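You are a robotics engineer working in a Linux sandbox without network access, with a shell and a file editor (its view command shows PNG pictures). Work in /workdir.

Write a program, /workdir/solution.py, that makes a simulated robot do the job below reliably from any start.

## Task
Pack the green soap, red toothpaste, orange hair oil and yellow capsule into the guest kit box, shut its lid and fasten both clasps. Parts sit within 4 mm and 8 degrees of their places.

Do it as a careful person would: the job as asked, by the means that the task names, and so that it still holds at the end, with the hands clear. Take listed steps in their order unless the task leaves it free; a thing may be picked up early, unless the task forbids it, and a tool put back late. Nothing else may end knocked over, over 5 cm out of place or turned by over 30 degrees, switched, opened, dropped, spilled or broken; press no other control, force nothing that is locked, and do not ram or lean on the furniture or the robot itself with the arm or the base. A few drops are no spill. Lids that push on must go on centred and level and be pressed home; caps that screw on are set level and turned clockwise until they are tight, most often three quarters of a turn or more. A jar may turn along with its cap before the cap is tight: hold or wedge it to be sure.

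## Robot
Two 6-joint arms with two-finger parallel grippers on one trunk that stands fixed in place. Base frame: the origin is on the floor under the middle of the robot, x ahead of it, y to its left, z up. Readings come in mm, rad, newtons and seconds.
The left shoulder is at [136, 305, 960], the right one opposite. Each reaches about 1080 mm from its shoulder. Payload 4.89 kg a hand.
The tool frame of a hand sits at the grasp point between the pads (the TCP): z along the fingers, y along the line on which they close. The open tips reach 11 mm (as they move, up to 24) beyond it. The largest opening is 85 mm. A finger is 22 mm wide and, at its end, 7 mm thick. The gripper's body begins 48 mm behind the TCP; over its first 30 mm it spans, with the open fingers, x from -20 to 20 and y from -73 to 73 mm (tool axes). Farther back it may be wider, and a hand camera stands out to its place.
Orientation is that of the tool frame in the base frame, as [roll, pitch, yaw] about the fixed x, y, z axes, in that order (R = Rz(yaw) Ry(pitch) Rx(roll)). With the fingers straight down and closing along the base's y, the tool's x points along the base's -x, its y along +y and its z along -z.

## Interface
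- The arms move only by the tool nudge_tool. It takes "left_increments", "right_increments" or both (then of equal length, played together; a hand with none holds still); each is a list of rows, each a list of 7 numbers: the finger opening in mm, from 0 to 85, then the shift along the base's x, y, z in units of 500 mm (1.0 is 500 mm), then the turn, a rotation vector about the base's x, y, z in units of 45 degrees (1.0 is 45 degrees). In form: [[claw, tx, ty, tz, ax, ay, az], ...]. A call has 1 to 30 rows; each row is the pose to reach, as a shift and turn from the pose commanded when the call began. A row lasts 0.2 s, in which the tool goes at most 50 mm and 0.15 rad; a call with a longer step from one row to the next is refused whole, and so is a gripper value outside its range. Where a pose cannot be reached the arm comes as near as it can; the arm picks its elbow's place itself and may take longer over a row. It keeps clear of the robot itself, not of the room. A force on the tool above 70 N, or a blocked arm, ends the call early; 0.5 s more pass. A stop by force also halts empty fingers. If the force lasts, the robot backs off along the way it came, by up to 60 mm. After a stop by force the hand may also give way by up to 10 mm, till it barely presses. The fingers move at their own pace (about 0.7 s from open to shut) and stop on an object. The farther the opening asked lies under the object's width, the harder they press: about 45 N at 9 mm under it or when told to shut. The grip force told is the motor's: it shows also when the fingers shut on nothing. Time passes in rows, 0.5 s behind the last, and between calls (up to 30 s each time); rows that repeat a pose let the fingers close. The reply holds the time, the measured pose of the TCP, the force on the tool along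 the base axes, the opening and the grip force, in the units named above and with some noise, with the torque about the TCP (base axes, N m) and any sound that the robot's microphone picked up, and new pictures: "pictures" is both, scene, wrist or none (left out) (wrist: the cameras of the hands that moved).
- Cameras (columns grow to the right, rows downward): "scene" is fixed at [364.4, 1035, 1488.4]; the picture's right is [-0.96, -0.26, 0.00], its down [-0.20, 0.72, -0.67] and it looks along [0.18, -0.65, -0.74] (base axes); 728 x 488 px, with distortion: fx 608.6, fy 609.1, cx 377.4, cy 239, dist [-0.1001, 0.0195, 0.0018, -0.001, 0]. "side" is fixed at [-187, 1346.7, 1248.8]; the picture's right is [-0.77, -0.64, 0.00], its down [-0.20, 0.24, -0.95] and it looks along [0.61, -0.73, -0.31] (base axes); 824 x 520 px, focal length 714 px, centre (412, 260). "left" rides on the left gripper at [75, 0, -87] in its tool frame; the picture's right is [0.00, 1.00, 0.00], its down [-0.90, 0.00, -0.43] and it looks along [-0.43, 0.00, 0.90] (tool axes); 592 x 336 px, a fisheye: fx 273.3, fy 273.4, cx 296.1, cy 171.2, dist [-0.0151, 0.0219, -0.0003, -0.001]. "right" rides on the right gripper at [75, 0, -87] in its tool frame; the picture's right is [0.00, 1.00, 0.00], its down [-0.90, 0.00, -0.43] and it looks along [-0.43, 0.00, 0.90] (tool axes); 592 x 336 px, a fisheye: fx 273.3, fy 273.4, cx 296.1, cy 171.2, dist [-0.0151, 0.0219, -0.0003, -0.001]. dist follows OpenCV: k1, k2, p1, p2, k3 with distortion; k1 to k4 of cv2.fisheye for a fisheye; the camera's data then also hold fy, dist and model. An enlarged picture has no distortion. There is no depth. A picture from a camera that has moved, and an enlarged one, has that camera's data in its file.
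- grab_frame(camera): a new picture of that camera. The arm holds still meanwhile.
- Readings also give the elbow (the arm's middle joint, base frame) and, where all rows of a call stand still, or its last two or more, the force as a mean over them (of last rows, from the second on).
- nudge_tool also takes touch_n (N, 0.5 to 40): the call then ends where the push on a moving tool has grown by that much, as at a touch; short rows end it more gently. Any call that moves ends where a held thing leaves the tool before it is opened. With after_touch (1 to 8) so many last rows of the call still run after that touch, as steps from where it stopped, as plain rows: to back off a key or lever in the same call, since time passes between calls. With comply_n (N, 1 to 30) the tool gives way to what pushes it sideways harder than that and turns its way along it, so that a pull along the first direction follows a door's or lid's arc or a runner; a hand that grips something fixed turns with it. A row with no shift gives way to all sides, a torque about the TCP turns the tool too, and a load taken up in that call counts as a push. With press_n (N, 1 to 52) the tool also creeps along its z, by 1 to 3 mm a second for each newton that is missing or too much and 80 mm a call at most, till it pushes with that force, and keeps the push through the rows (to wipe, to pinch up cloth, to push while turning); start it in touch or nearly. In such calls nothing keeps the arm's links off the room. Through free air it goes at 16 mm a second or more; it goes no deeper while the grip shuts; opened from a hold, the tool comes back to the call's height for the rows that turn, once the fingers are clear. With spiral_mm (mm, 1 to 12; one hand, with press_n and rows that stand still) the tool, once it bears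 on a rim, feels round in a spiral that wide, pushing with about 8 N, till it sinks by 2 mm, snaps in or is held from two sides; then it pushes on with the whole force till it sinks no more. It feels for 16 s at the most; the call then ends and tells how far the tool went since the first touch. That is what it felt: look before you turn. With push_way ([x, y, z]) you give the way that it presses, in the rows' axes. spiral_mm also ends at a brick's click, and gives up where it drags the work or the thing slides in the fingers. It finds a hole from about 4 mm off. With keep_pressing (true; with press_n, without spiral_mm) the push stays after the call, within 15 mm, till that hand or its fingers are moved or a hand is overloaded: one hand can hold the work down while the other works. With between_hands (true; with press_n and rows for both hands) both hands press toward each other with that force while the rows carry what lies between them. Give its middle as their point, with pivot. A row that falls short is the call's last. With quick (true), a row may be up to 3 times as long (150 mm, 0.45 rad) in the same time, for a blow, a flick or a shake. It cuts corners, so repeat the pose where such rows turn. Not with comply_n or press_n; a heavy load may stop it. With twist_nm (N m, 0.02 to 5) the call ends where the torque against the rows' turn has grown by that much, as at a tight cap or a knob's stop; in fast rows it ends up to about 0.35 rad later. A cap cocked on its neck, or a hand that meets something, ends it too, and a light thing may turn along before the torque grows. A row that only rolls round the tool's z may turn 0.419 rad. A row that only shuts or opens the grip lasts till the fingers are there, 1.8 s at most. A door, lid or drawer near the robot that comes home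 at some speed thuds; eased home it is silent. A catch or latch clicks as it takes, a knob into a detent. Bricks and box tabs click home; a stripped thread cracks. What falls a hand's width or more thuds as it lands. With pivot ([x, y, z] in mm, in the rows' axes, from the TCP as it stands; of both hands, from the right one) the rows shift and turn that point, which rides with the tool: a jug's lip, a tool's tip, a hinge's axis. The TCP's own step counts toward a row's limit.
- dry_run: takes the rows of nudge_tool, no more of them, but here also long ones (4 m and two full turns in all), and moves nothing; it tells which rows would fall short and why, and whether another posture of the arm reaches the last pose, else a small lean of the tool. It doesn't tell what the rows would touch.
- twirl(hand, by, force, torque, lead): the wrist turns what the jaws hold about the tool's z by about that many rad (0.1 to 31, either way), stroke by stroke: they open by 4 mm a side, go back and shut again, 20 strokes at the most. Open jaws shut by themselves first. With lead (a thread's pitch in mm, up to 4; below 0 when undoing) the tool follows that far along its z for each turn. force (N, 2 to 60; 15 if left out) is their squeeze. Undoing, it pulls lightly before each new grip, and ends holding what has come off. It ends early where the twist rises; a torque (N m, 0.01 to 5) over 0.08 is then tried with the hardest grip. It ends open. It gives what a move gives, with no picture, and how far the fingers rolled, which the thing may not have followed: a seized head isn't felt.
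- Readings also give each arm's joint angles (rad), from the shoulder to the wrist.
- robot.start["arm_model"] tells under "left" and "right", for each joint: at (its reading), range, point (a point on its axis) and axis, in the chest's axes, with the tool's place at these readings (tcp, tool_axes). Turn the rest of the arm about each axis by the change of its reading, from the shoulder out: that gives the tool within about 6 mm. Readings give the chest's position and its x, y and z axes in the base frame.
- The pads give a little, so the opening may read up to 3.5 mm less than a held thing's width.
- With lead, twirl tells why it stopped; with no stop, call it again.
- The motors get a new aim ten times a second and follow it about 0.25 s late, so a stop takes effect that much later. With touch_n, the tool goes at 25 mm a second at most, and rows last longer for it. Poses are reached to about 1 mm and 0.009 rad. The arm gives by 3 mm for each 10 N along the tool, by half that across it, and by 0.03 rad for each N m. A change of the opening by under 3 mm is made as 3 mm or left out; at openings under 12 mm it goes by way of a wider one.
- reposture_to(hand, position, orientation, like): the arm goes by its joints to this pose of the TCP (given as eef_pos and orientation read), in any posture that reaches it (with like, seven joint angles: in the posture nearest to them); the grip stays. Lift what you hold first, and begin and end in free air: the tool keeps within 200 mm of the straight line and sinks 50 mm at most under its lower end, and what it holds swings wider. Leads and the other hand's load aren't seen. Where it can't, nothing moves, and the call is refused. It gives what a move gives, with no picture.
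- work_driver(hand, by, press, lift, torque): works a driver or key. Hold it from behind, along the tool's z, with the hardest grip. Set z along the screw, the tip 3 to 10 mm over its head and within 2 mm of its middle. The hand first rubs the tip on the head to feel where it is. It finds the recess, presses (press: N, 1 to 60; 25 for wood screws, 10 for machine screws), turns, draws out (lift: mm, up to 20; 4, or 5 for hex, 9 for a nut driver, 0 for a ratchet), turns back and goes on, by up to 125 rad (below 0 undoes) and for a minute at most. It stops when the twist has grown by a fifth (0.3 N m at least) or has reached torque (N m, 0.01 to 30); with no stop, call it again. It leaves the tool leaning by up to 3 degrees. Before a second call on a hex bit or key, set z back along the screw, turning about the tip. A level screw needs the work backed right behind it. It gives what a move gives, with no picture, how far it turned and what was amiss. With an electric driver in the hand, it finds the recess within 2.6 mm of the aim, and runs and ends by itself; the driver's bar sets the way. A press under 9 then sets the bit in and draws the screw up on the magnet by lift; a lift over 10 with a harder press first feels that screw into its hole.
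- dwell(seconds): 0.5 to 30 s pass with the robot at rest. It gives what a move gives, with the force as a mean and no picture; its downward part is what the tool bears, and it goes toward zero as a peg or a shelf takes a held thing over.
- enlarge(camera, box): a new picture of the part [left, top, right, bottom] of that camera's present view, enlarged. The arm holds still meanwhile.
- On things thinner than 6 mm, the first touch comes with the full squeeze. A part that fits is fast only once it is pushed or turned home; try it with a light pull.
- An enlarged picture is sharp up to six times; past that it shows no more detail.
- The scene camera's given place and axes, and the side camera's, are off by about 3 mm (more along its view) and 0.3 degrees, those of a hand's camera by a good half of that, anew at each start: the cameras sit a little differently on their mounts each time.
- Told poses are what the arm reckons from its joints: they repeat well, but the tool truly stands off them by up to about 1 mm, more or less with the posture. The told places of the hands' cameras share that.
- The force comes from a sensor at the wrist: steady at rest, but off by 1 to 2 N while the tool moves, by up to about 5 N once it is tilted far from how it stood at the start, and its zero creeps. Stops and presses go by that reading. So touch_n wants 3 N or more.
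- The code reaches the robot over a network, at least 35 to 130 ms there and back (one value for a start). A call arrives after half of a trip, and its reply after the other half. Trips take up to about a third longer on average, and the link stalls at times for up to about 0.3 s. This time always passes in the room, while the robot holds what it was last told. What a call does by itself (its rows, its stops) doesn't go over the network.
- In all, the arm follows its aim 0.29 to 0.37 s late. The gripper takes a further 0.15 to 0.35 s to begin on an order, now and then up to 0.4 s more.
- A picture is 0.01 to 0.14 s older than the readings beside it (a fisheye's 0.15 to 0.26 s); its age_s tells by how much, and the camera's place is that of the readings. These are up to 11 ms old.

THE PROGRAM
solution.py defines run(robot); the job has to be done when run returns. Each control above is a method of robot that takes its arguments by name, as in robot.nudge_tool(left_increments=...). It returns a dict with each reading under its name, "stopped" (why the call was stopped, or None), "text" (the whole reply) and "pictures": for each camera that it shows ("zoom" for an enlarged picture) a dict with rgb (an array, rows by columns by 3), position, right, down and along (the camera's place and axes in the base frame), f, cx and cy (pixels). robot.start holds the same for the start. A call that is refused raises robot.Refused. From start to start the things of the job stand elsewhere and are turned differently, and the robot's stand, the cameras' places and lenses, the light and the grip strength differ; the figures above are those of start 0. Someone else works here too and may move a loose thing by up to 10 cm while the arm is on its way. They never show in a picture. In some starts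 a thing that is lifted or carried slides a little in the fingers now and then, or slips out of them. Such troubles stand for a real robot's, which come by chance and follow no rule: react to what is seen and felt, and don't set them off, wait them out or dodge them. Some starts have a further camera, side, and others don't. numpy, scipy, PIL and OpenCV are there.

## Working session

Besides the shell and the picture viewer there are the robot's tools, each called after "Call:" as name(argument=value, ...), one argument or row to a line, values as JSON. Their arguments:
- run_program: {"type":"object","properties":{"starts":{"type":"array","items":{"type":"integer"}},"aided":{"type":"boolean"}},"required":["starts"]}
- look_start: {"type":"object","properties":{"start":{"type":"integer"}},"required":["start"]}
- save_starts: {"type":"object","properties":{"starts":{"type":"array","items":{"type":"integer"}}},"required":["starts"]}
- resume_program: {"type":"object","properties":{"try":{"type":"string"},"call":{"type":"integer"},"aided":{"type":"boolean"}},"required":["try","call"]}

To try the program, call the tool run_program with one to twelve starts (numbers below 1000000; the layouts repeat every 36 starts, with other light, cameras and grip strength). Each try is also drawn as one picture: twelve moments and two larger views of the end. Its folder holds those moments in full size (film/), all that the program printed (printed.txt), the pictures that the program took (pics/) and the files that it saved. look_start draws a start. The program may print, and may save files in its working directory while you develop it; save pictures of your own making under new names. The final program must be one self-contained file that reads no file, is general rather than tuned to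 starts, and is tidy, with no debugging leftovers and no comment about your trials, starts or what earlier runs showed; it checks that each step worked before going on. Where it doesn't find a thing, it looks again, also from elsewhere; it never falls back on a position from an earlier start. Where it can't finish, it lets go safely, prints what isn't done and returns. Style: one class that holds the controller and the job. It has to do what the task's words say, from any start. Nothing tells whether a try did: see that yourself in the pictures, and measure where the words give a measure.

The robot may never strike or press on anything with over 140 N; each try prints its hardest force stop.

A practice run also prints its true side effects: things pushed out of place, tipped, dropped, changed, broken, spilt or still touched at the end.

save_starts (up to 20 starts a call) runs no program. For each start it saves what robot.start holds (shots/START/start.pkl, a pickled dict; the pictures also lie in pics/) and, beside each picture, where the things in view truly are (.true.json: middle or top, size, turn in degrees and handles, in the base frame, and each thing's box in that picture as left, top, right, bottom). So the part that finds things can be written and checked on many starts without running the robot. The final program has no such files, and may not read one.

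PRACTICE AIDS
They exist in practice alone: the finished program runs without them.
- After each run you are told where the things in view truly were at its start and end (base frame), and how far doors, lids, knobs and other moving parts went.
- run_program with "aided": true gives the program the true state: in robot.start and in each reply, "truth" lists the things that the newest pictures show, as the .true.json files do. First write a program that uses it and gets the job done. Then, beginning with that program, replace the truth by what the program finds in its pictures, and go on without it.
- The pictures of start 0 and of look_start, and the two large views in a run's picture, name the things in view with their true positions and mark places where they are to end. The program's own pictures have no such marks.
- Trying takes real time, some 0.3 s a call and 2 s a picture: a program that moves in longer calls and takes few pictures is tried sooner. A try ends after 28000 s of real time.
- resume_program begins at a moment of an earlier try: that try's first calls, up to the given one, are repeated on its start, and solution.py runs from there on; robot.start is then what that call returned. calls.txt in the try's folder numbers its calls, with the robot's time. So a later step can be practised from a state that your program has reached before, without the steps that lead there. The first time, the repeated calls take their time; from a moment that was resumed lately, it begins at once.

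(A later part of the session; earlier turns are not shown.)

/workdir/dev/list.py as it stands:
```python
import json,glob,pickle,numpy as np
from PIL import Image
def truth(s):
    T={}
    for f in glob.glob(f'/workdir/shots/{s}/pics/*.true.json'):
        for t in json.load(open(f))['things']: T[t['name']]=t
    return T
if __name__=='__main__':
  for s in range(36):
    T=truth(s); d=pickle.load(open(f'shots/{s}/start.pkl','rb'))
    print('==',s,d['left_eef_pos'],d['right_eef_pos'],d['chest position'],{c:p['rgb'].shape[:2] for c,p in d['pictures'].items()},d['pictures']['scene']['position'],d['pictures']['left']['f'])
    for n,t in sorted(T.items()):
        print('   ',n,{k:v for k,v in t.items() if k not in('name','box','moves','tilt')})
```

View /workdir/dev/m0.png

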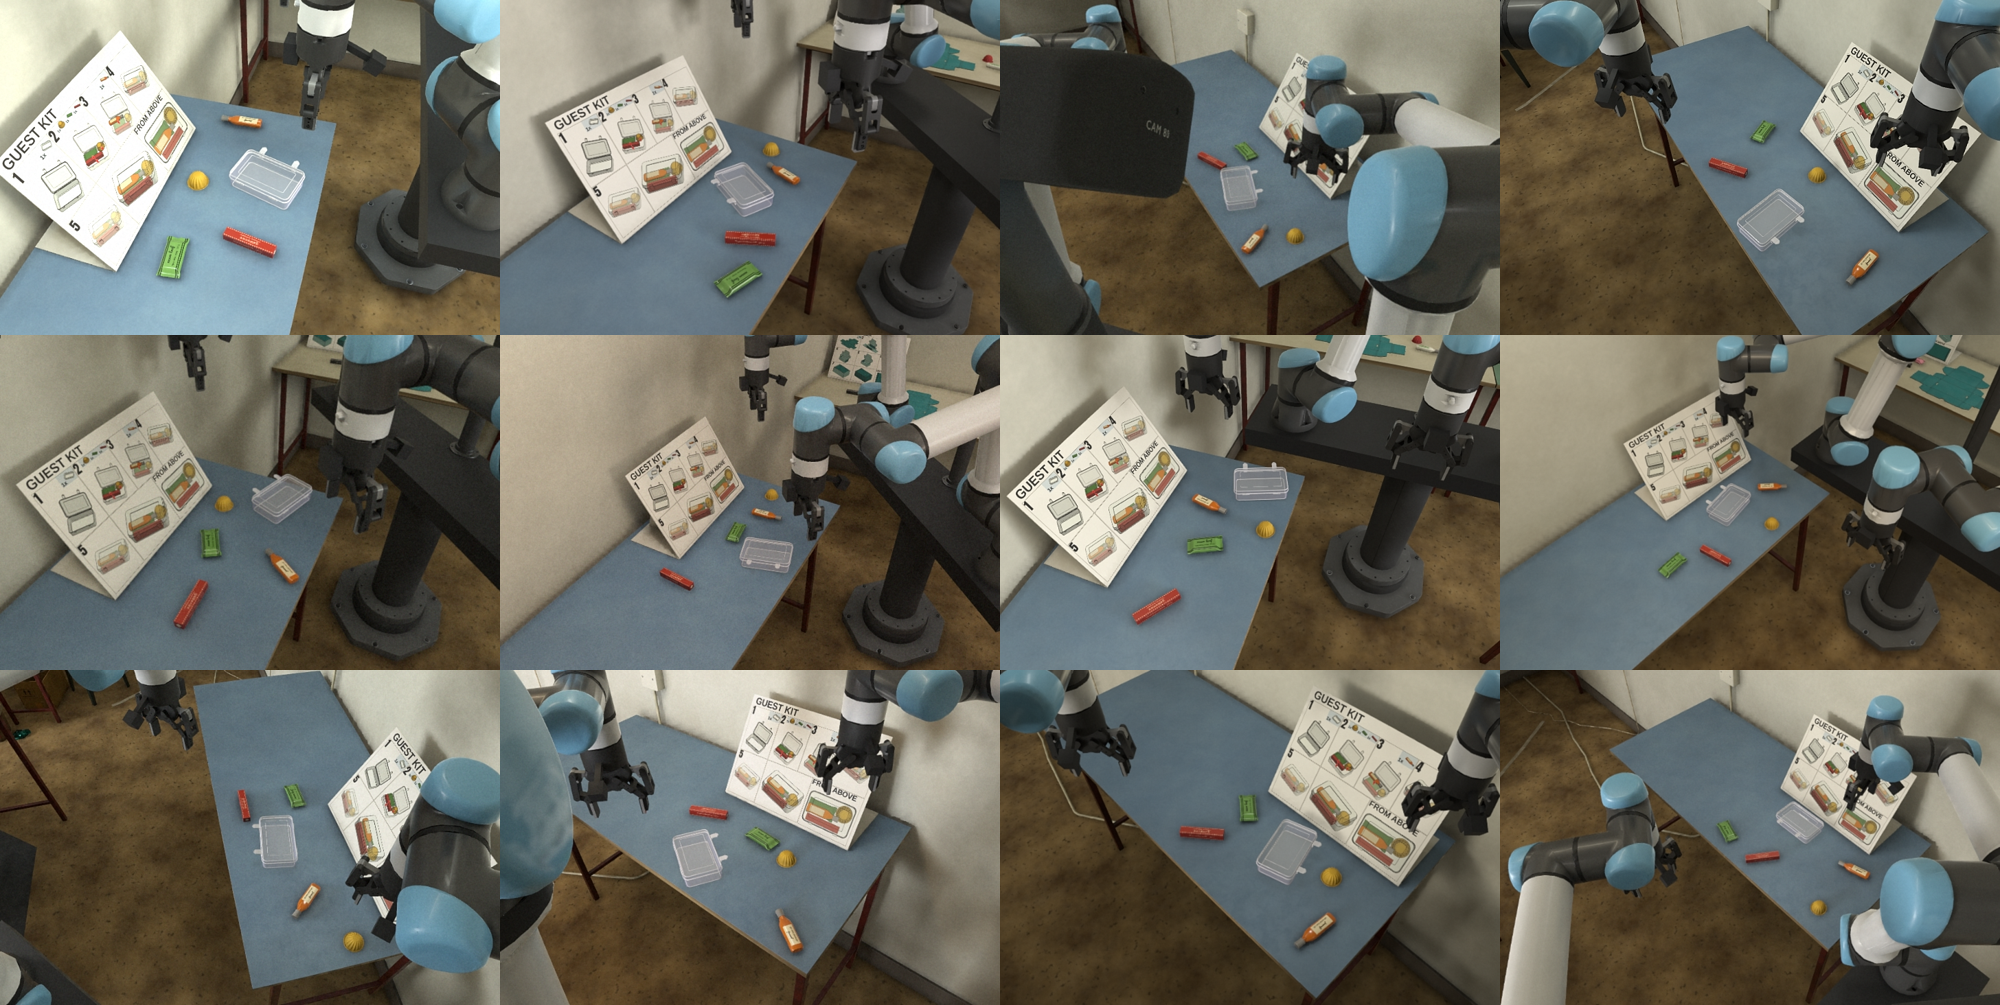

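```bash
cd /workdir; cat > dev/plot.py <<'E'
import sys; sys.path.insert(0,'dev')
from list import truth
import numpy as np,cv2,pickle
M=np.full((6*330,6*330,3),255,np.uint8)
for s in range(36):
    T=truth(s); d=pickle.load(open(f'shots/{s}/start.pkl','rb'))
    im=np.full((330,330,3),255,np.uint8)
    c=np.array(T['guest kit box']['centre'][:2]); 
    cy=np.mean([T[k]['centre'][1] for k in T])
    P=lambda p:(int(165-(p[1]-cy)*.27),int(325-p[0]*.27))
    def rect(c,sz,yaw,col,t=-1):
        a=np.radians(yaw);u=np.array([np.cos(a),np.sin(a)]);v=np.array([-u[1],u[0]])
        pts=np.array([P(np.array(c[:2])+i*u*sz[0]/2+j*v*sz[1]/2) for i,j in((1,1),(1,-1),(-1,-1),(-1,1))])
        cv2.fillPoly(im,[pts],col) if t<0 else cv2.polylines(im,[pts],True,col,1)
    for n,t in T.items():
        if 'size' in t:
            col={'gre':(0,180,0),'red':(0,0,255),'ora':(0,128,255),'yel':(0,220,220),'gue':(160,160,160),'lea':(255,200,200)}.get(n[:3],(255,0,255))
            rect(t['centre'],t['size'],t['yaw'],col)
    b=T['guest kit box'];a=np.radians(b['yaw']);v=np.array([-np.sin(a),np.cos(a)])
    rect(c+v*100,(147,100),b['yaw'],(0,0,0),1)
    for y in(420,-420): cv2.circle(im,P((60,y)),5,(0,0,0),-1)
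    for h in('left','right'): cv2.circle(im,P(d[h+'_eef_pos']),4,(255,0,0),1)
    cv2.putText(im,str(s),(5,20),0,.6,(0,0,0)); cv2.rectangle(im,(0,0),(329,329),(0,0,0))
    M[s//6*330:s//6*330+330,s%6*330:s%6*330+330]=im
    print(s,b['centre'],b['yaw'],b['size'],T['guest box lid']['now'],T.get('leaflet',{}).get('centre'),T.get('leaflet',{}).get('yaw'),[k for k in T if k[:3] not in('gre','red','ora','yel','gue','lea','lef','rig')],len(d['pictures']),d['pictures']['scene']['f'],d['pictures']['left']['f'],set(t['foot_top_z'][0] for t in T.values() if 'size' in t),set(t['tilt'] for t in T.values() if 'size' in t))
cv2.imwrite('dev/lay.png',M)
E
python3 dev/plot.py
cat > solution.py <<'E'
def run(robot):
    for cam,box in [('side',[140,140,400,350]),('side',[295,220,385,300]),('side',[245,245,335,320]),('side',[180,180,280,270]),('side',[255,165,360,250]),('side',[185,255,275,335]),('scene',[195,140,295,240]),('scene',[325,200,455,310]),('side',[385,285,495,370]),('side',[415,275,485,310]),('side',[335,300,385,335]),('side',[250,335,320,385]),('side',[340,340,415,395])]:
        r=robot.enlarge(camera=cam,box=box)
        p=r['pictures']['zoom']; print({k:(v if k!='rgb' else v.shape) for k,v in p.items()})
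    print(r['text'])
E
```

```text
0 [506.0, 447.0, 756.0] -15.0 [147.0, 94.0, 32.0] -0.0 None None [] 4 608.6 273.3 {740.0} {0}
1 [724.0, 35.0, 756.0] 106.0 [147.0, 94.0, 32.0] -0.0 [931.0, -84.0, 873.0] -138.0 [] 4 582.9 273.3 {740.0} {0}
2 [682.0, 122.0, 756.0] 25.0 [147.0, 94.0, 32.0] -0.0 [939.0, -71.0, 873.0] -135.0 [] 4 608.6 273.3 {740.0} {0}
3 [626.0, 99.0, 756.0] -33.0 [147.0, 94.0, 32.0] -0.0 [889.0, -132.0, 873.0] -135.0 [] 4 552.4 273.3 {740.0} {0}
4 [511.0, -24.0, 756.0] 26.0 [147.0, 94.0, 32.0] -0.0 [883.0, -73.0, 873.0] -134.0 [] 4 550.6 273.3 {740.0} {0}
5 [673.0, 130.0, 756.0] 153.0 [147.0, 94.0, 32.0] -0.0 [858.0, -162.0, 873.0] -132.0 [] 4 608.6 273.3 {740.0} {0}
6 [342.0, -441.0, 756.0] -69.0 [147.0, 94.0, 32.0] -0.0 [555.0, -771.0, 873.0] 179.0 [] 4 561.3 273.3 {740.0} {0}
7 [502.0, -550.0, 756.0] 10.0 [147.0, 94.0, 32.0] -0.0 [482.0, -760.0, 873.0] 180.0 [] 4 608.6 273.3 {740.0} {0}
8 [732.0, 130.0, 756.0] -144.0 [147.0, 94.0, 32.0] -0.0 [871.0, -144.0, 873.0] -132.0 [] 4 535.9 273.3 {740.0} {0}
9 [739.0, 218.0, 756.0] 13.0 [147.0, 94.0, 32.0] -0.0 [947.0, -84.0, 873.0] -135.0 [] 4 558.1 273.3 {740.0} {0}
10 [674.0, -11.0, 756.0] -29.0 [147.0, 94.0, 32.0] -0.0 [807.0, -182.0, 873.0] -134.0 [] 4 597.2 273.3 {740.0} {0}
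11 [620.0, -600.0, 756.0] -179.0 [147.0, 94.0, 32.0] -0.0 [583.0, -779.0, 873.0] 179.0 [] 4 608.6 273.3 {740.0} {0}
12 [696.0, 89.0, 756.0] -88.0 [147.0, 94.0, 32.0] -0.0 [876.0, -154.0, 873.0] -135.0 [] 4 608.6 273.3 {740.0} {0}
13 [817.0, 103.0, 756.0] -49.0 [147.0, 94.0, 32.0] -0.0 [927.0, -78.0, 873.0] -136.0 [] 4 608.6 273.3 {740.0} {0}
14 [556.0, 46.0, 756.0] -65.0 [147.0, 94.0, 32.0] -0.0 [845.0, -99.0, 873.0] -136.0 [] 4 608.6 273.3 {740.0} {0}
15 [714.0, -10.0, 756.0] 63.0 [147.0, 94.0, 32.0] -0.0 [847.0, -138.0, 873.0] -133.0 [] 4 608.6 273.3 {740.0} {0}
16 [671.0, 160.0, 756.0] 66.0 [147.0, 94.0, 32.0] -0.0 [813.0, -52.0, 873.0] -132.0 [] 4 608.6 273.3 {740.0} {0}
17 [661.0, -75.0, 756.0] -168.0 [147.0, 94.0, 32.0] -0.0 [895.0, -124.0, 873.0] -137.0 [] 4 570.9 273.3 {740.0} {0}
18 [620.0, -586.0, 756.0] -107.0 [147.0, 94.0, 32.0] -0.0 [610.0, -779.0, 873.0] 180.0 [] 4 608.6 273.3 {740.0} {0}
19 [523.0, 77.0, 756.0] -97.0 [147.0, 94.0, 32.0] -0.0 [866.0, -81.0, 873.0] -135.0 [] 4 504.5 273.3 {740.0} {0}
20 [601.0, -9.0, 756.0] -136.0 [147.0, 94.0, 32.0] -0.0 [765.0, -134.0, 873.0] -139.0 [] 4 511.6 273.3 {740.0} {0}
21 [711.0, 60.0, 756.0] 28.0 [147.0, 94.0, 32.0] -0.0 [933.0, -16.0, 873.0] -134.0 [] 4 608.6 273.3 {740.0} {0}
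22 [710.0, -38.0, 756.0] -13.0 [147.0, 94.0, 32.0] -0.0 [876.0, -155.0, 873.0] -135.0 [] 4 591.6 273.3 {740.0} {0}
23 [605.0, 12.0, 756.0] -27.0 [147.0, 94.0, 32.0] -0.0 [804.0, -193.0, 873.0] -136.0 [] 4 547.3 273.3 {740.0} {0}
24 [636.0, 32.0, 756.0] -115.0 [147.0, 94.0, 32.0] -0.0 [876.0, -155.0, 873.0] -135.0 [] 4 608.6 273.3 {740.0} {0}
25 [667.0, 1.0, 756.0] -12.0 [147.0, 94.0, 32.0] -0.0 [820.0, -137.0, 873.0] -135.0 [] 4 588.8 273.3 {740.0} {0}
26 [586.0, 150.0, 756.0] 98.0 [147.0, 94.0, 32.0] -0.0 [780.0, -105.0, 873.0] -133.0 [] 4 559.1 273.3 {740.0} {0}
27 [586.0, 12.0, 756.0] -7.0 [147.0, 94.0, 32.0] -0.0 [841.0, -49.0, 873.0] -135.0 [] 4 608.6 273.3 {740.0} {0}
28 [686.0, 78.0, 756.0] 44.0 [147.0, 94.0, 32.0] -0.0 [831.0, -128.0, 873.0] -135.0 [] 4 608.6 273.3 {740.0} {0}
29 [727.0, 81.0, 756.0] 114.0 [147.0, 94.0, 32.0] -0.0 [904.0, -37.0, 873.0] -138.0 [] 4 608.6 273.3 {740.0} {0}
30 [678.0, 72.0, 756.0] -67.0 [147.0, 94.0, 32.0] -0.0 [848.0, -121.0, 873.0] -138.0 [] 4 544.1 273.3 {740.0} {0}
31 [450.0, -596.0, 756.0] -165.0 [147.0, 94.0, 32.0] -0.0 [510.0, -779.0, 873.0] 180.0 [] 4 608.6 273.3 {740.0} {0}
32 [698.0, -40.0, 756.0] 42.0 [147.0, 94.0, 32.0] -0.0 [846.0, -152.0, 873.0] -129.0 [] 4 608.6 273.3 {740.0} {0}
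33 [777.0, 360.0, 756.0] 40.0 [147.0, 94.0, 32.0] -0.0 [887.0, -54.0, 873.0] -138.0 [] 4 575.0 273.3 {740.0} {0}
34 [669.0, 155.0, 756.0] -99.0 [147.0, 94.0, 32.0] -0.0 [904.0, -50.0, 873.0] -134.0 [] 4 478.5 273.3 {740.0} {0}
35 [621.0, 52.0, 756.0] 9.0 [147.0, 94.0, 32.0] -0.0 [861.0, 4.0, 873.0] -135.0 [] 4 536.7 273.3 {740.0} {0}
```

View /workdir/dev/lay.png

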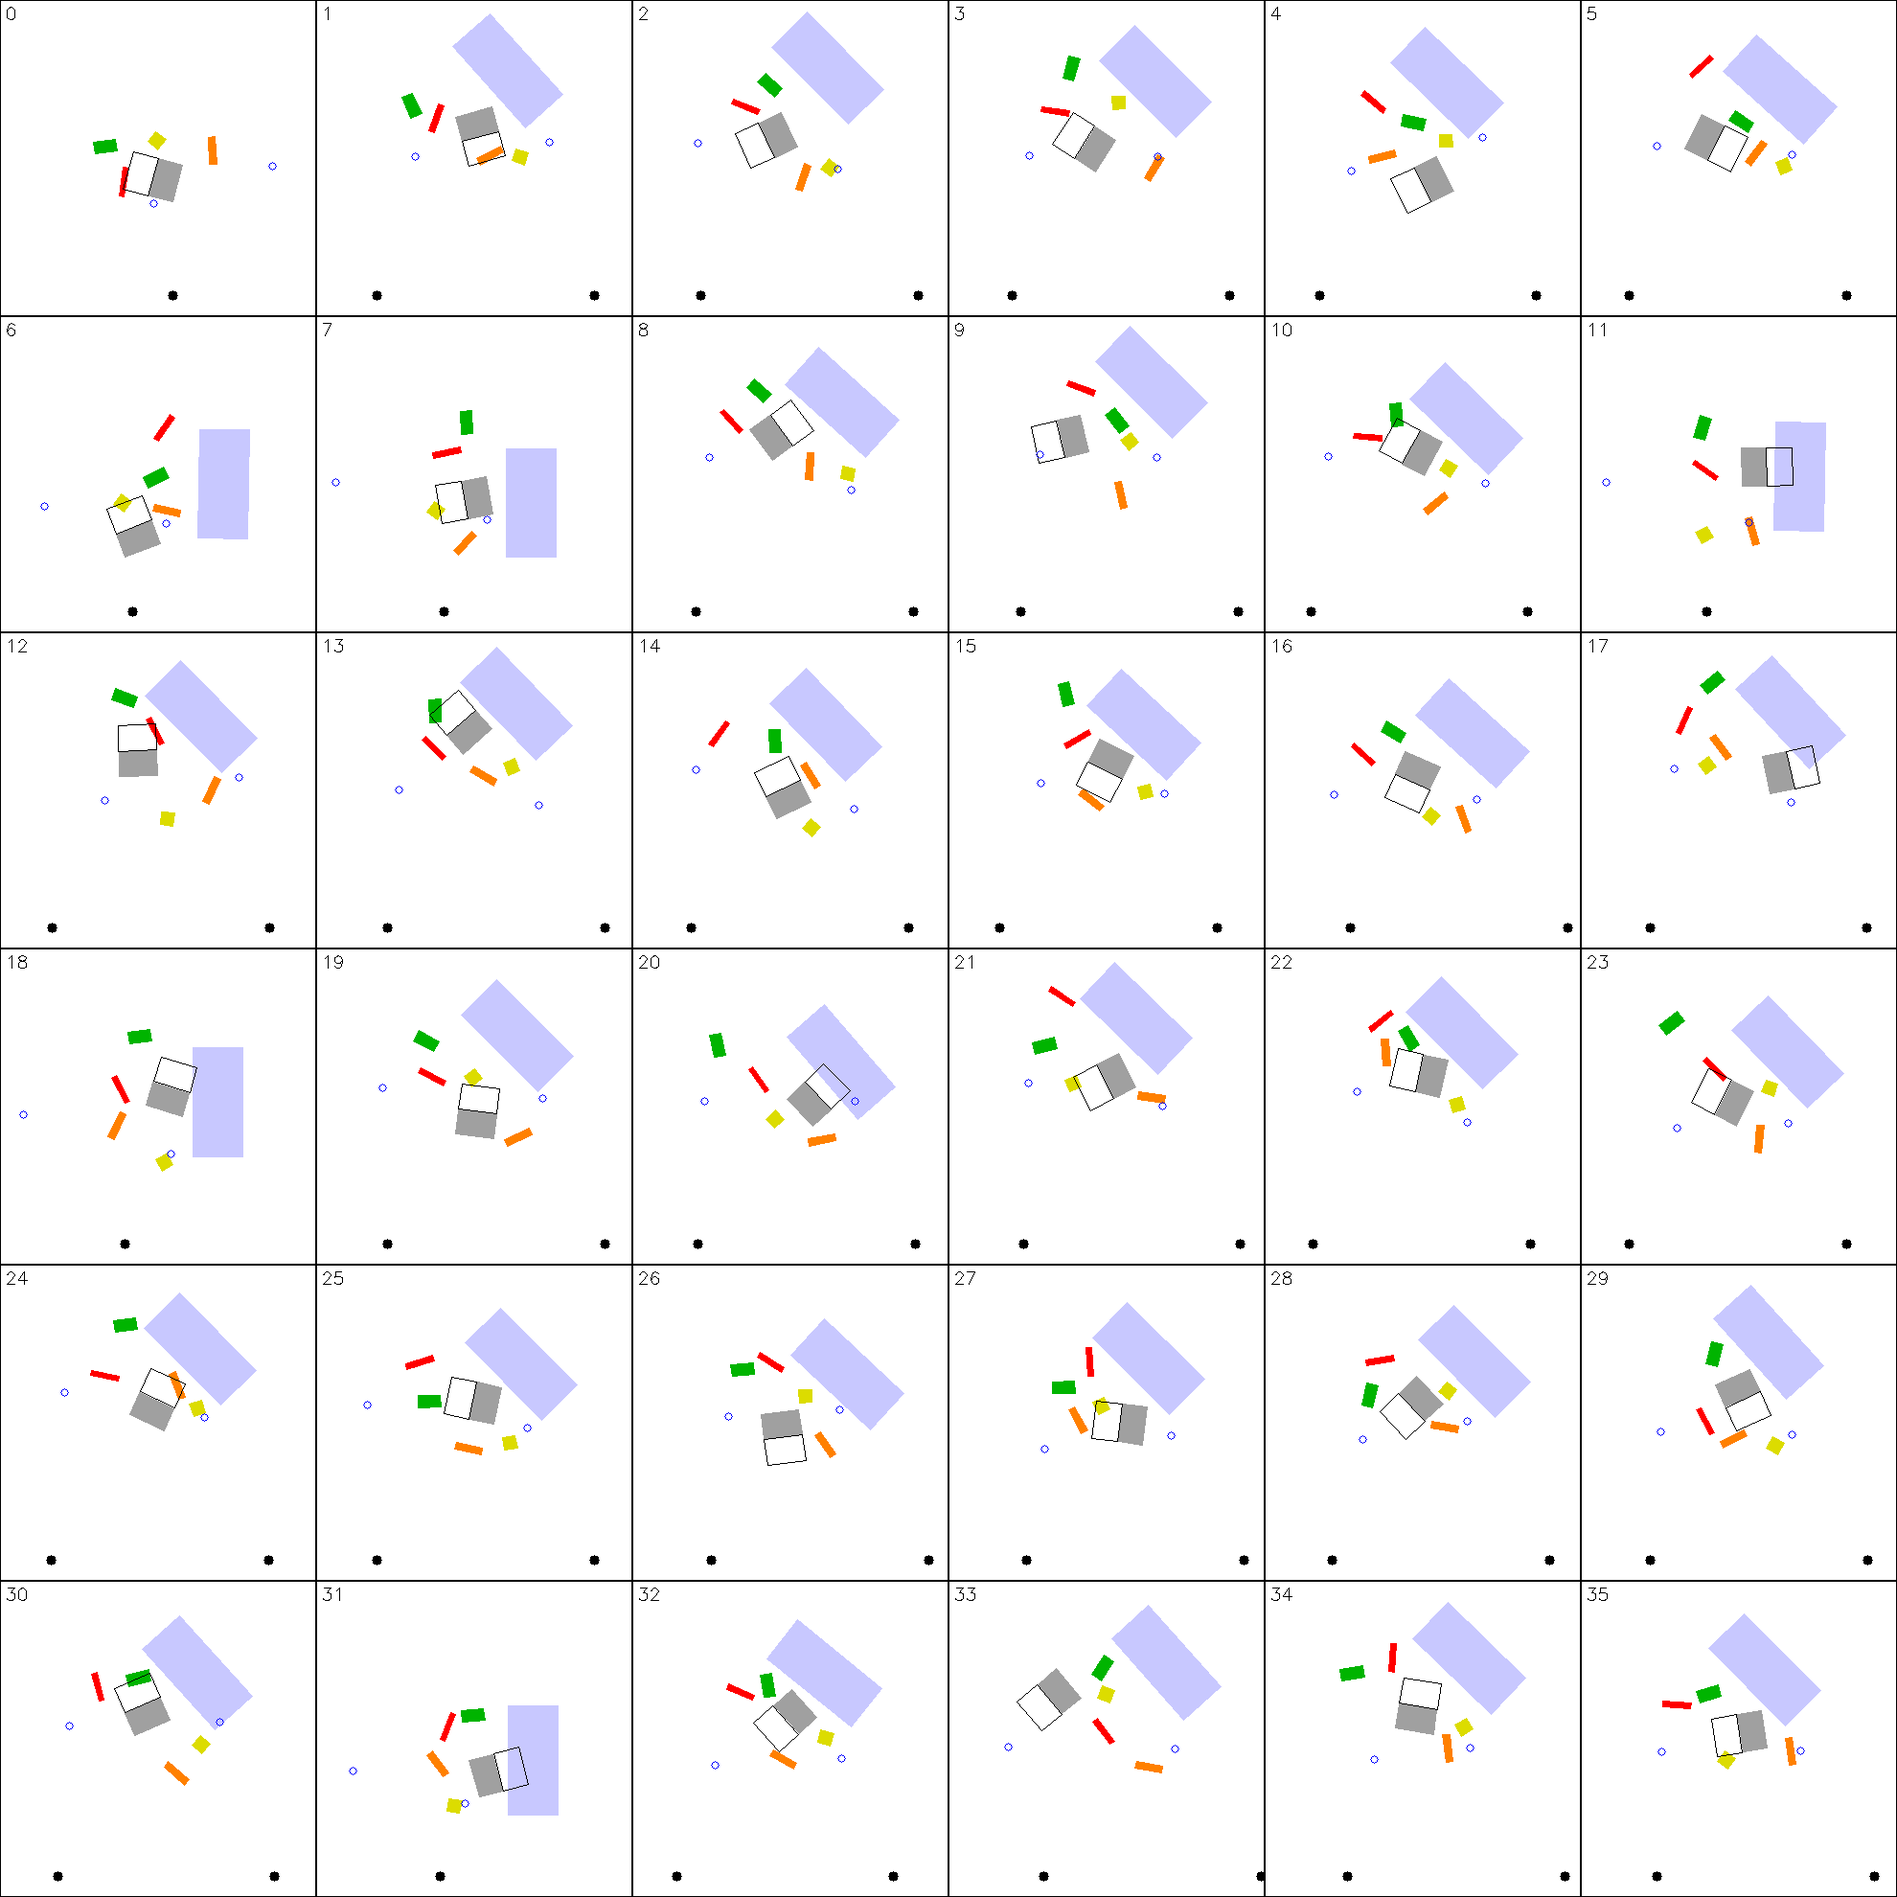

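Call:
run_program(
  starts=[0],
)

```text
start 0: the program ran to its end; ended at 2 s after 13 calls; force stops 0; side effects: none; picture: runs/004_start0/film.png
truly, at the start (base frame, mm): guest kit box middle [506.0, 447.0, 756.0], turned -15.0 degrees; red toothpaste carton middle [500.0, 609.0, 749.0], turned -9.0 degrees; green wrapped soap middle [637.0, 680.0, 748.0], turned -82.0 degrees; yellow coffee capsule middle [660.0, 481.0, 753.0], turned -38.0 degrees; orange hair oil bottle middle [622.0, 266.0, 748.0], turned 3.0 degrees; left clasp middle [450.0, 404.0, 780.0], turned to 95.0 degrees (shut 0.0, open 95.0); guest box lid middle [506.0, 449.0, 780.0], turned to -0.0 degrees (shut 0.0, open 170.0)
truly, at the end (base frame, mm): guest kit box middle [506.0, 447.0, 756.0], turned -15.0 degrees; red toothpaste carton middle [500.0, 609.0, 749.0], turned -9.0 degrees; green wrapped soap middle [637.0, 680.0, 748.0], turned -82.0 degrees; yellow coffee capsule middle [660.0, 481.0, 753.0], turned -38.0 degrees; orange hair oil bottle middle [622.0, 266.0, 748.0], turned 3.0 degrees; left clasp middle [450.0, 404.0, 780.0], turned to 95.0 degrees (shut 0.0, open 95.0); guest box lid middle [506.0, 449.0, 780.0], turned to -0.0 degrees (shut 0.0, open 170.0)
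truly, parts that move: left clasp turns from 0 (shut) to 95 (open) degrees: 95 at the start, 95 to 95 on the way, 95 at the end; guest box lid turns from 0 (shut) to 170 (open) degrees: -0 at the start, -0 to -0 on the way, -0 at the end; right clasp turns from 0 (shut) to 95 (open) degrees: 95 at the start, 95 to 95 on the way, 95 at the end
9509]), 'along': array([ 0.6108, -0.7288, -0.3096]), 'f': 4127.3, 'cx': 1463.6, 'cy': 462.2, 'age_s': 0.027, 'rgb': (520, 824, 3)}
{'position': array([-187. , 1346.7, 1248.8]), 'right': array([-0.7664, -0.6423,  0.    ]), 'down': array([-0.1988,  0.2372, -0.9509]), 'along': array([ 0.6108, -0.7288, -0.3096]), 'f': 4370.1, 'cx': 1051.3, 'cy': 581.2, 'age_s': 0.046, 'rgb': (520, 824, 3)}
{'position': array([-187. , 1346.7, 1248.8]), 'right': array([-0.7664, -0.6423,  0.    ]), 'down': array([-0.1988,  0.2372, -0.9509]), 'along': array([ 0.6108, -0.7288, -0.3096]), 'f': 4643.2, 'cx': 1595.0, 'cy': 32.5, 'age_s': 0.042, 'rgb': (520, 824, 3)}
{'position': array([ 364.4, 1035. , 1488.4]), 'right': array([-0.9648, -0.2631,  0.    ]), 'down': array([-0.1951,  0.7154, -0.6709]), 'along': array([ 0.1765, -0.6472, -0.7416]), 'f': 2919.7, 'cx': 1004.4, 'cy': 480.6, 'age_s': 0.041, 'rgb': (485, 728, 3)}
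{'position': array([ 364.4, 1035. , 1488.4]), 'right': array([-0.9648, -0.2631,  0.    ]), 'down': array([-0.1951,  0.7154, -0.6709]), 'along': array([ 0.1765, -0.6472, -0.7416]), 'f': 2681.0, 'cx': 308.0, 'cy': 172.1, 'age_s': 0.051, 'rgb': (485, 728, 3)}
{'position': array([-187. , 1346.7, 1248.8]), 'right': array([-0.7664, -0.6423,  0.    ]), 'down': array([-0.1988,  0.2372, -0.9509]), 'along': array([ 0.6108, -0.7288, -0.3096]), 'f': 4370.1, 'cx': 240.7, 'cy': -152.9, 'age_s': 0.031, 'rgb': (520, 824, 3)}
{'position': array([-187. , 1346.7, 1248.8]), 'right': array([-0.7664, -0.6423,  0.    ]), 'down': array([-0.1988,  0.2372, -0.9509]), 'along': array([ 0.6108, -0.7288, -0.3096]), 'f': 8408.9, 'cx': -35.3, 'cy': -122.6, 'age_s': 0.027, 'rgb': (520, 824, 3)}
{'position': array([-187. , 1346.7, 1248.8]), 'right': array([-0.7664, -0.6423,  0.    ]), 'down': array([-0.1988,  0.2372, -0.9509]), 'along': array([ 0.6108, -0.7288, -0.3096]), 'f': 10613.1, 'cx': 1184.6, 'cy': -594.3, 'age_s': 0.046, 'rgb': (520, 824, 3)}
{'position': array([-187. , 1346.7, 1248.8]), 'right': array([-0.7664, -0.6423,  0.    ]), 'down': array([-0.1988,  0.2372, -0.9509]), 'along': array([ 0.6108, -0.7288, -0.3096]), 'f': 7429.2, 'cx': 1732.8, 'cy': -780.0, 'age_s': 0.053, 'rgb': (520, 824, 3)}
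{'position': array([-187. , 1346.7, 1248.8]), 'right': array([-0.7664, -0.6423,  0.    ]), 'down': array([-0.1988,  0.2372, -0.9509]), 'along': array([ 0.6108, -0.7288, -0.3096]), 'f': 6753.8, 'cx': 738.2, 'cy': -756.4, 'age_s': 0.049, 'rgb': (520, 824, 3)}
9.46 times; it has an f, cx and cy of its own
```

```bash
cd /workdir; ls runs/004_start0 runs/004_start0/pics | head -60; cat > dev/mont.py <<'E'
import sys
from PIL import Image
out=sys.argv[1]; cols=int(sys.argv[2]); w=int(sys.argv[3]); fs=sys.argv[4:]
ims=[Image.open(f).convert('RGB') for f in fs]
ims=[i.resize((w,int(i.height*w/i.width)),Image.LANCZOS) for i in ims]
h=max(i.height for i in ims); rows=(len(ims)+cols-1)//cols
M=Image.new('RGB',(cols*w,rows*h))
for k,i in enumerate(ims): M.paste(i,(k%cols*w,k//cols*h))
M.save(out)
E
python3 dev/mont.py dev/a.png 2 824 $(ls runs/004_start0/pics/*zoom*.png | head -6);python3 dev/mont.py dev/b.png 3 660 $(ls runs/004_start0/pics/*zoom*.png | tail -6)
```

```text
runs/004_start0:
calls.txt
film
film.png
pics
printed.txt
solution.py

runs/004_start0/pics:
000_left.json
000_left.png
000_right.json
000_right.png
000_scene.json
000_scene.png
000_side.json
000_side.png
001_zoom.json
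001_zoom.png
002_zoom.json
002_zoom.png
003_zoom.json
003_zoom.png
004_zoom.json
004_zoom.png
005_zoom.json
005_zoom.png
006_zoom.json
006_zoom.png
007_zoom.json
007_zoom.png
008_zoom.json
008_zoom.png
009_zoom.json
009_zoom.png
010_zoom.json
010_zoom.png
011_zoom.json
011_zoom.png
012_zoom.json
012_zoom.png
013_zoom.json
013_zoom.png
```

View /workdir/dev/a.png

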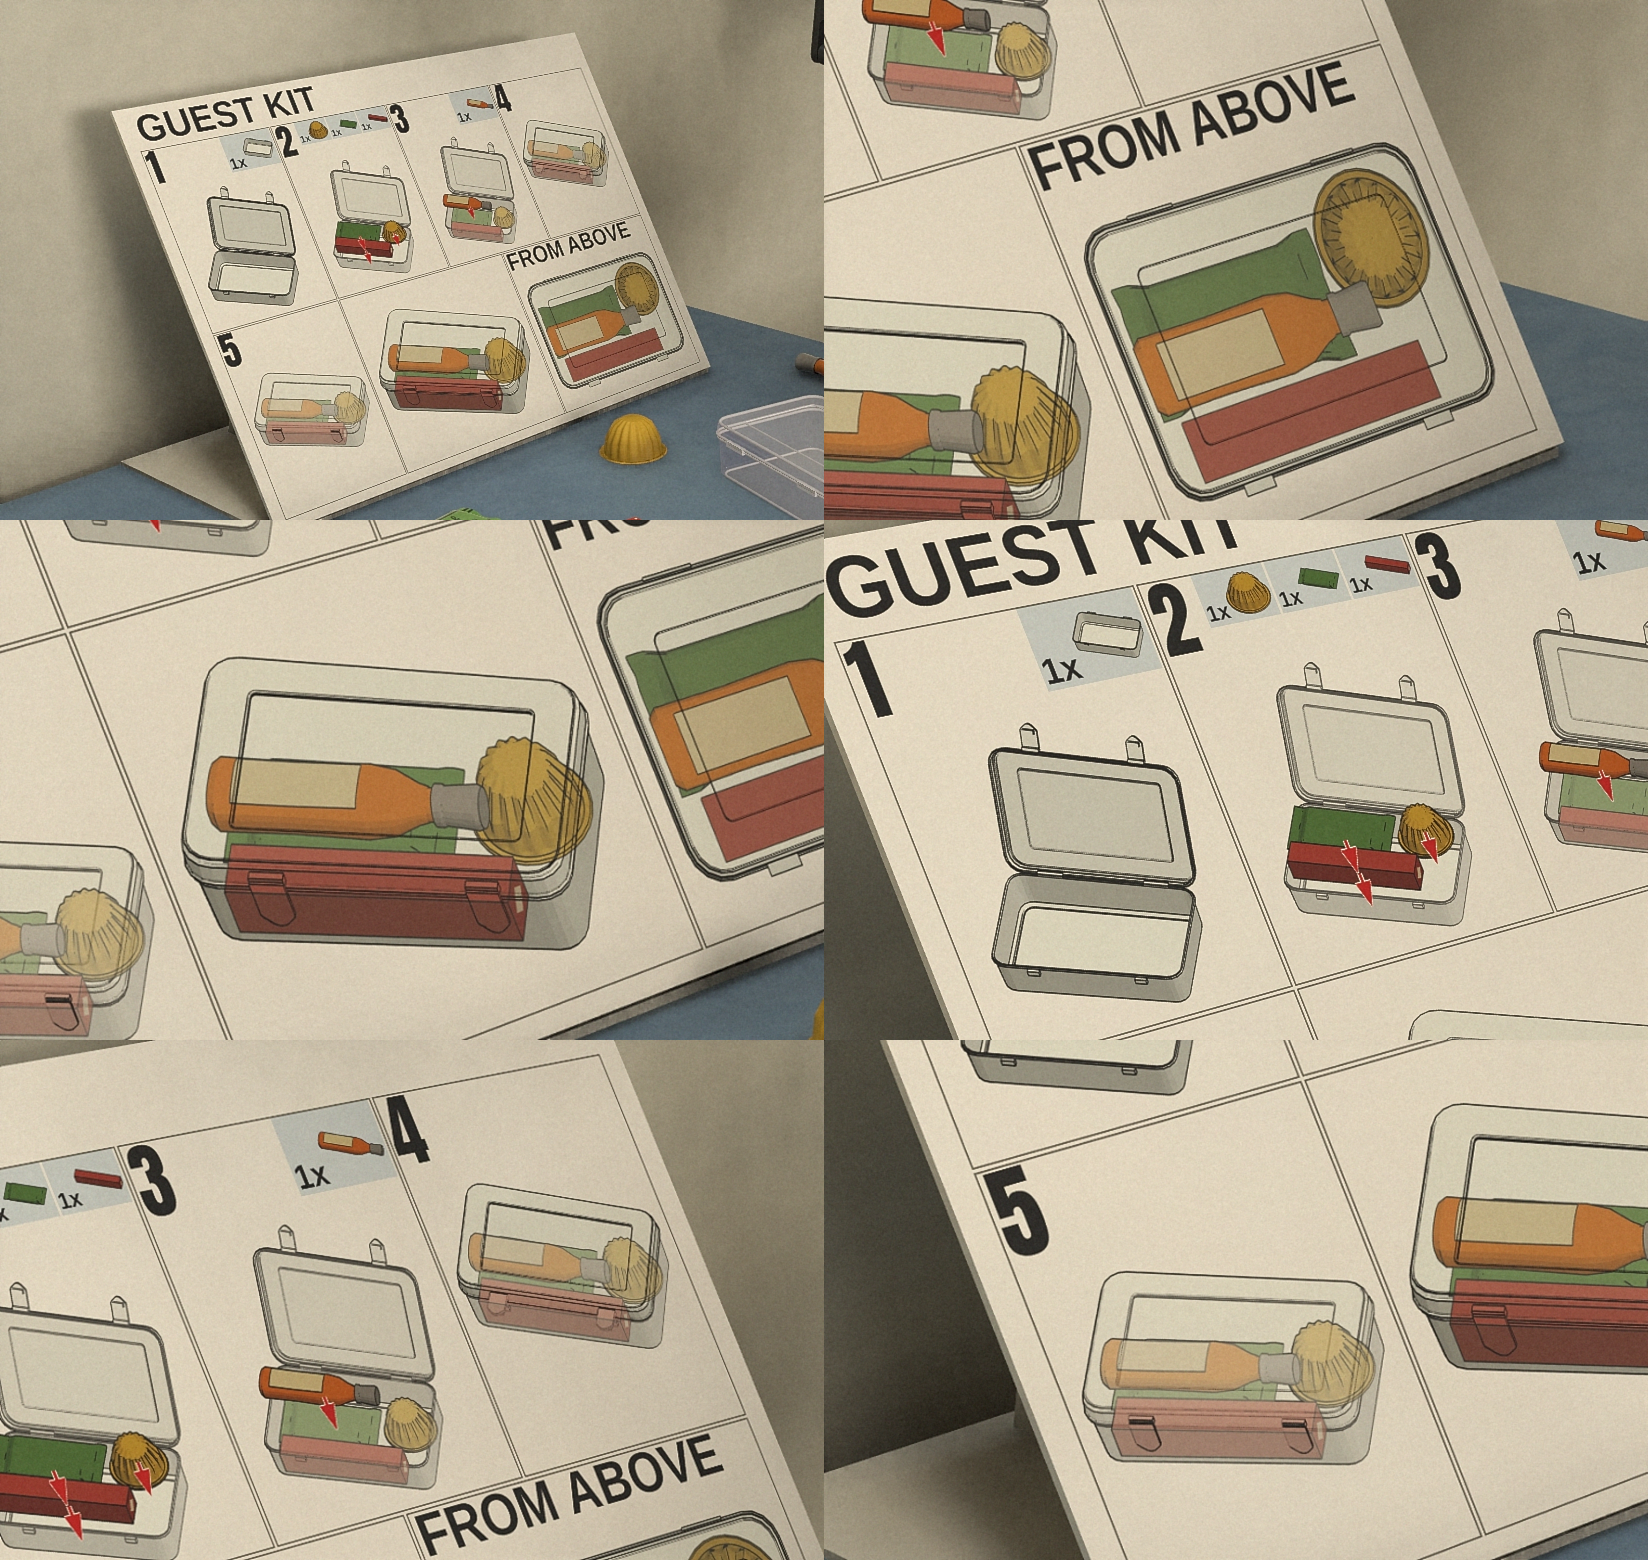

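View /workdir/dev/b.png

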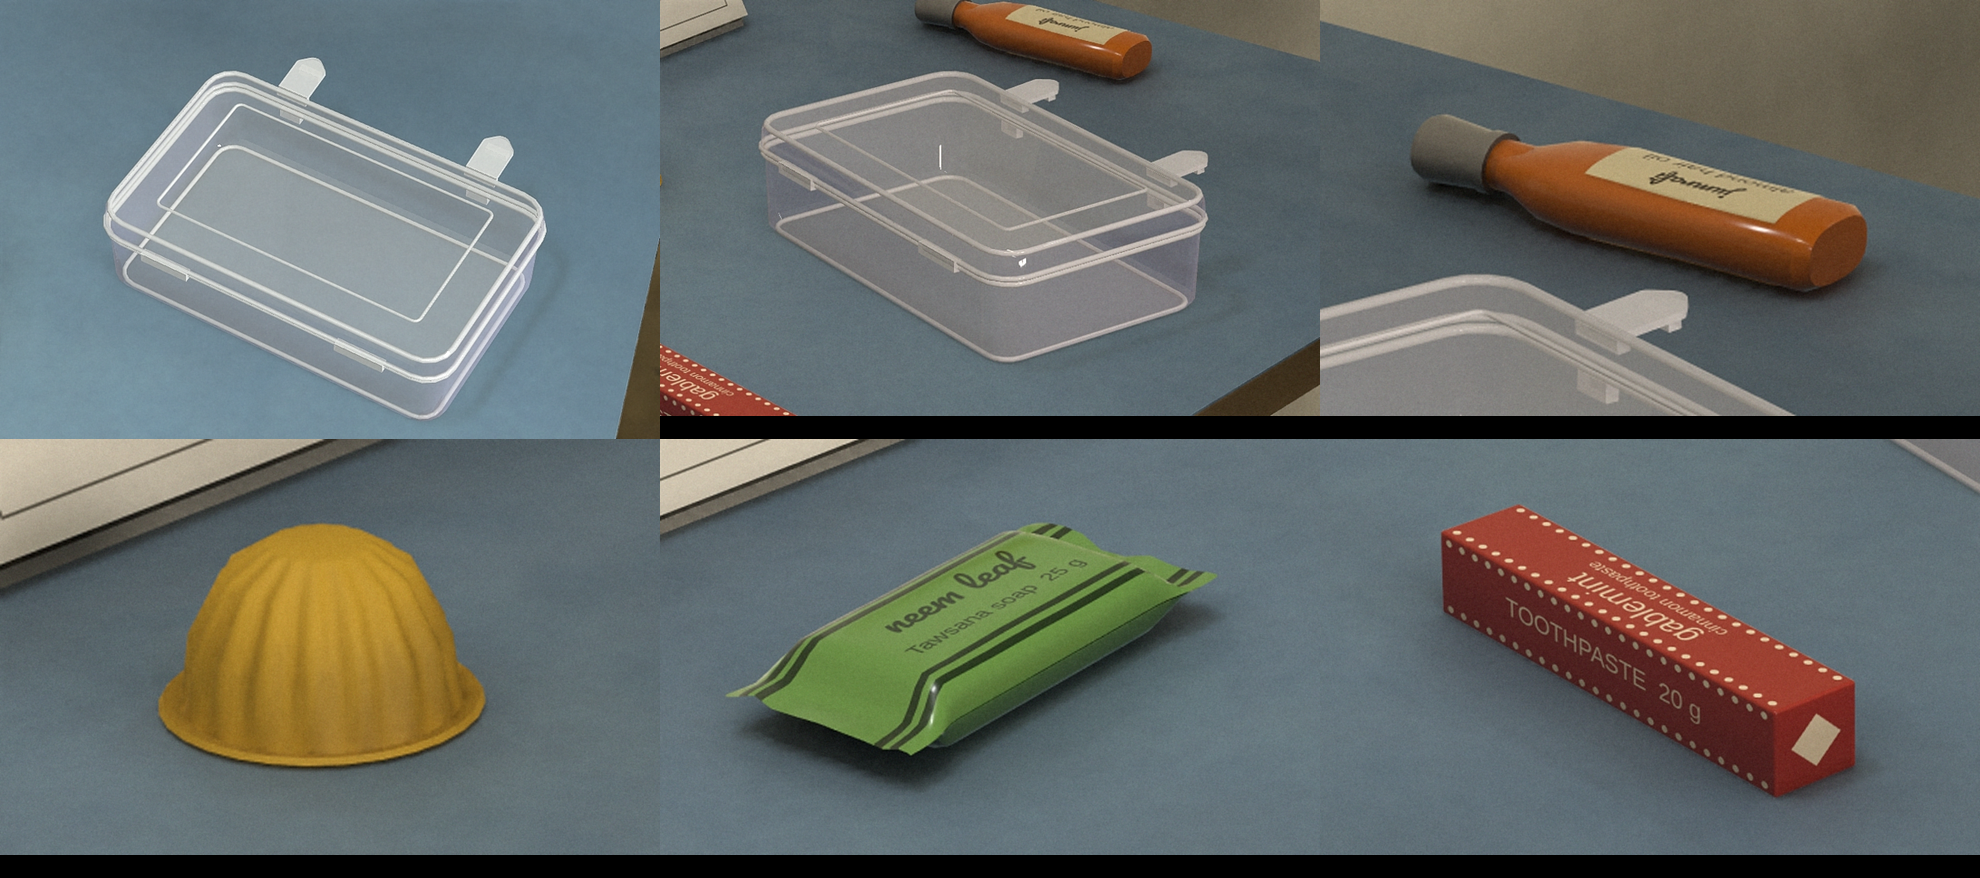

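```bash
cd /workdir; cat > dev/cam.py <<'E'
import numpy as np, cv2, json
from PIL import Image
def load(path):
    p=json.load(open(path[:-4]+'.json'))
    for k in('position','right','down','along'): p[k]=np.array(p[k],float)
    p['rgb']=np.array(Image.open(path).convert('RGB')); return p
def proj(p,X):
    X=np.asarray(X,float); d=X-p['position']
    x,y,z=d@p['right'],d@p['down'],d@p['along']
    m=p.get('model'); fy=p.get('fy',p['f'])
    if m=='fisheye':
        r=np.hypot(x,y)+1e-9; t=np.arctan2(r,z); k=p['dist']
        td=t*(1+k[0]*t**2+k[1]*t**4+k[2]*t**6+k[3]*t**8); a,b=td*x/r,td*y/r
    else:
        a,b=x/z,y/z
        if m=='radial':
            k1,k2,p1,p2,k3=p['dist']; r2=a*a+b*b; s=1+k1*r2+k2*r2**2+k3*r2**3
            a,b=a*s+2*p1*a*b+p2*(r2+2*a*a), b*s+p1*(r2+2*b*b)+2*p2*a*b
    return np.stack([p['f']*a+p['cx'],fy*b+p['cy']],-1)
def ray(p,uv):
    uv=np.asarray(uv,float).reshape(-1,1,2); K=np.array([[p['f'],0,p['cx']],[0,p.get('fy',p['f']),p['cy']],[0,0,1]])
    m=p.get('model')
    if m=='fisheye': n=cv2.fisheye.undistortPoints(uv,K,np.array(p['dist'],float))
    else: n=cv2.undistortPoints(uv,K,np.array(p['dist'],float) if m else None)
    n=n.reshape(-1,2); d=n[:,:1]*p['right']+n[:,1:]*p['down']+p['along']
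    return d/np.linalg.norm(d,axis=1,keepdims=True)
def onz(p,uv,z):
    d=ray(p,uv); return p['position']+d*((z-p['position'][2])/d[:,2:])
def rect(p,o,u,v,w,h,s):
    a,b=np.meshgrid((np.arange(int(w*s))+.5)/s-w/2,(np.arange(int(h*s))+.5)/s-h/2)
    m=proj(p,np.array(o)+a[...,None]*np.array(u)+b[...,None]*np.array(v)).astype(np.float32)-.5
    return cv2.remap(p['rgb'],m[...,0],m[...,1],cv2.INTER_CUBIC)
E
cat > dev/leaf.py <<'E'
import sys; sys.path.insert(0,'dev')
from cam import *; from list import truth
M=np.zeros((6*200,6*330,3),np.uint8)
for s in range(1,36):
    T=truth(s);L=T['leaflet'];a=np.radians(L['yaw']);u=np.array([np.cos(a),np.sin(a),0]);v=np.array([-u[1],u[0],0])
    t=np.radians(62); dn=-(v*np.cos(t)+np.array([0,0,np.sin(t)]))
    c=np.array(L['centre'])-v*26+u*135+dn*80
    for k,cam in enumerate(('scene','side')):
        p=load(f'shots/{s}/pics/000_{cam}.png')
        M[s//6*200:s//6*200+200,s%6*330+k*165:s%6*330+k*165+165]=rect(p,c,u,dn,165,200,1)
Image.fromarray(M).save('dev/a.png')
E
python3 dev/leaf.py
```

```text
(no output)
```

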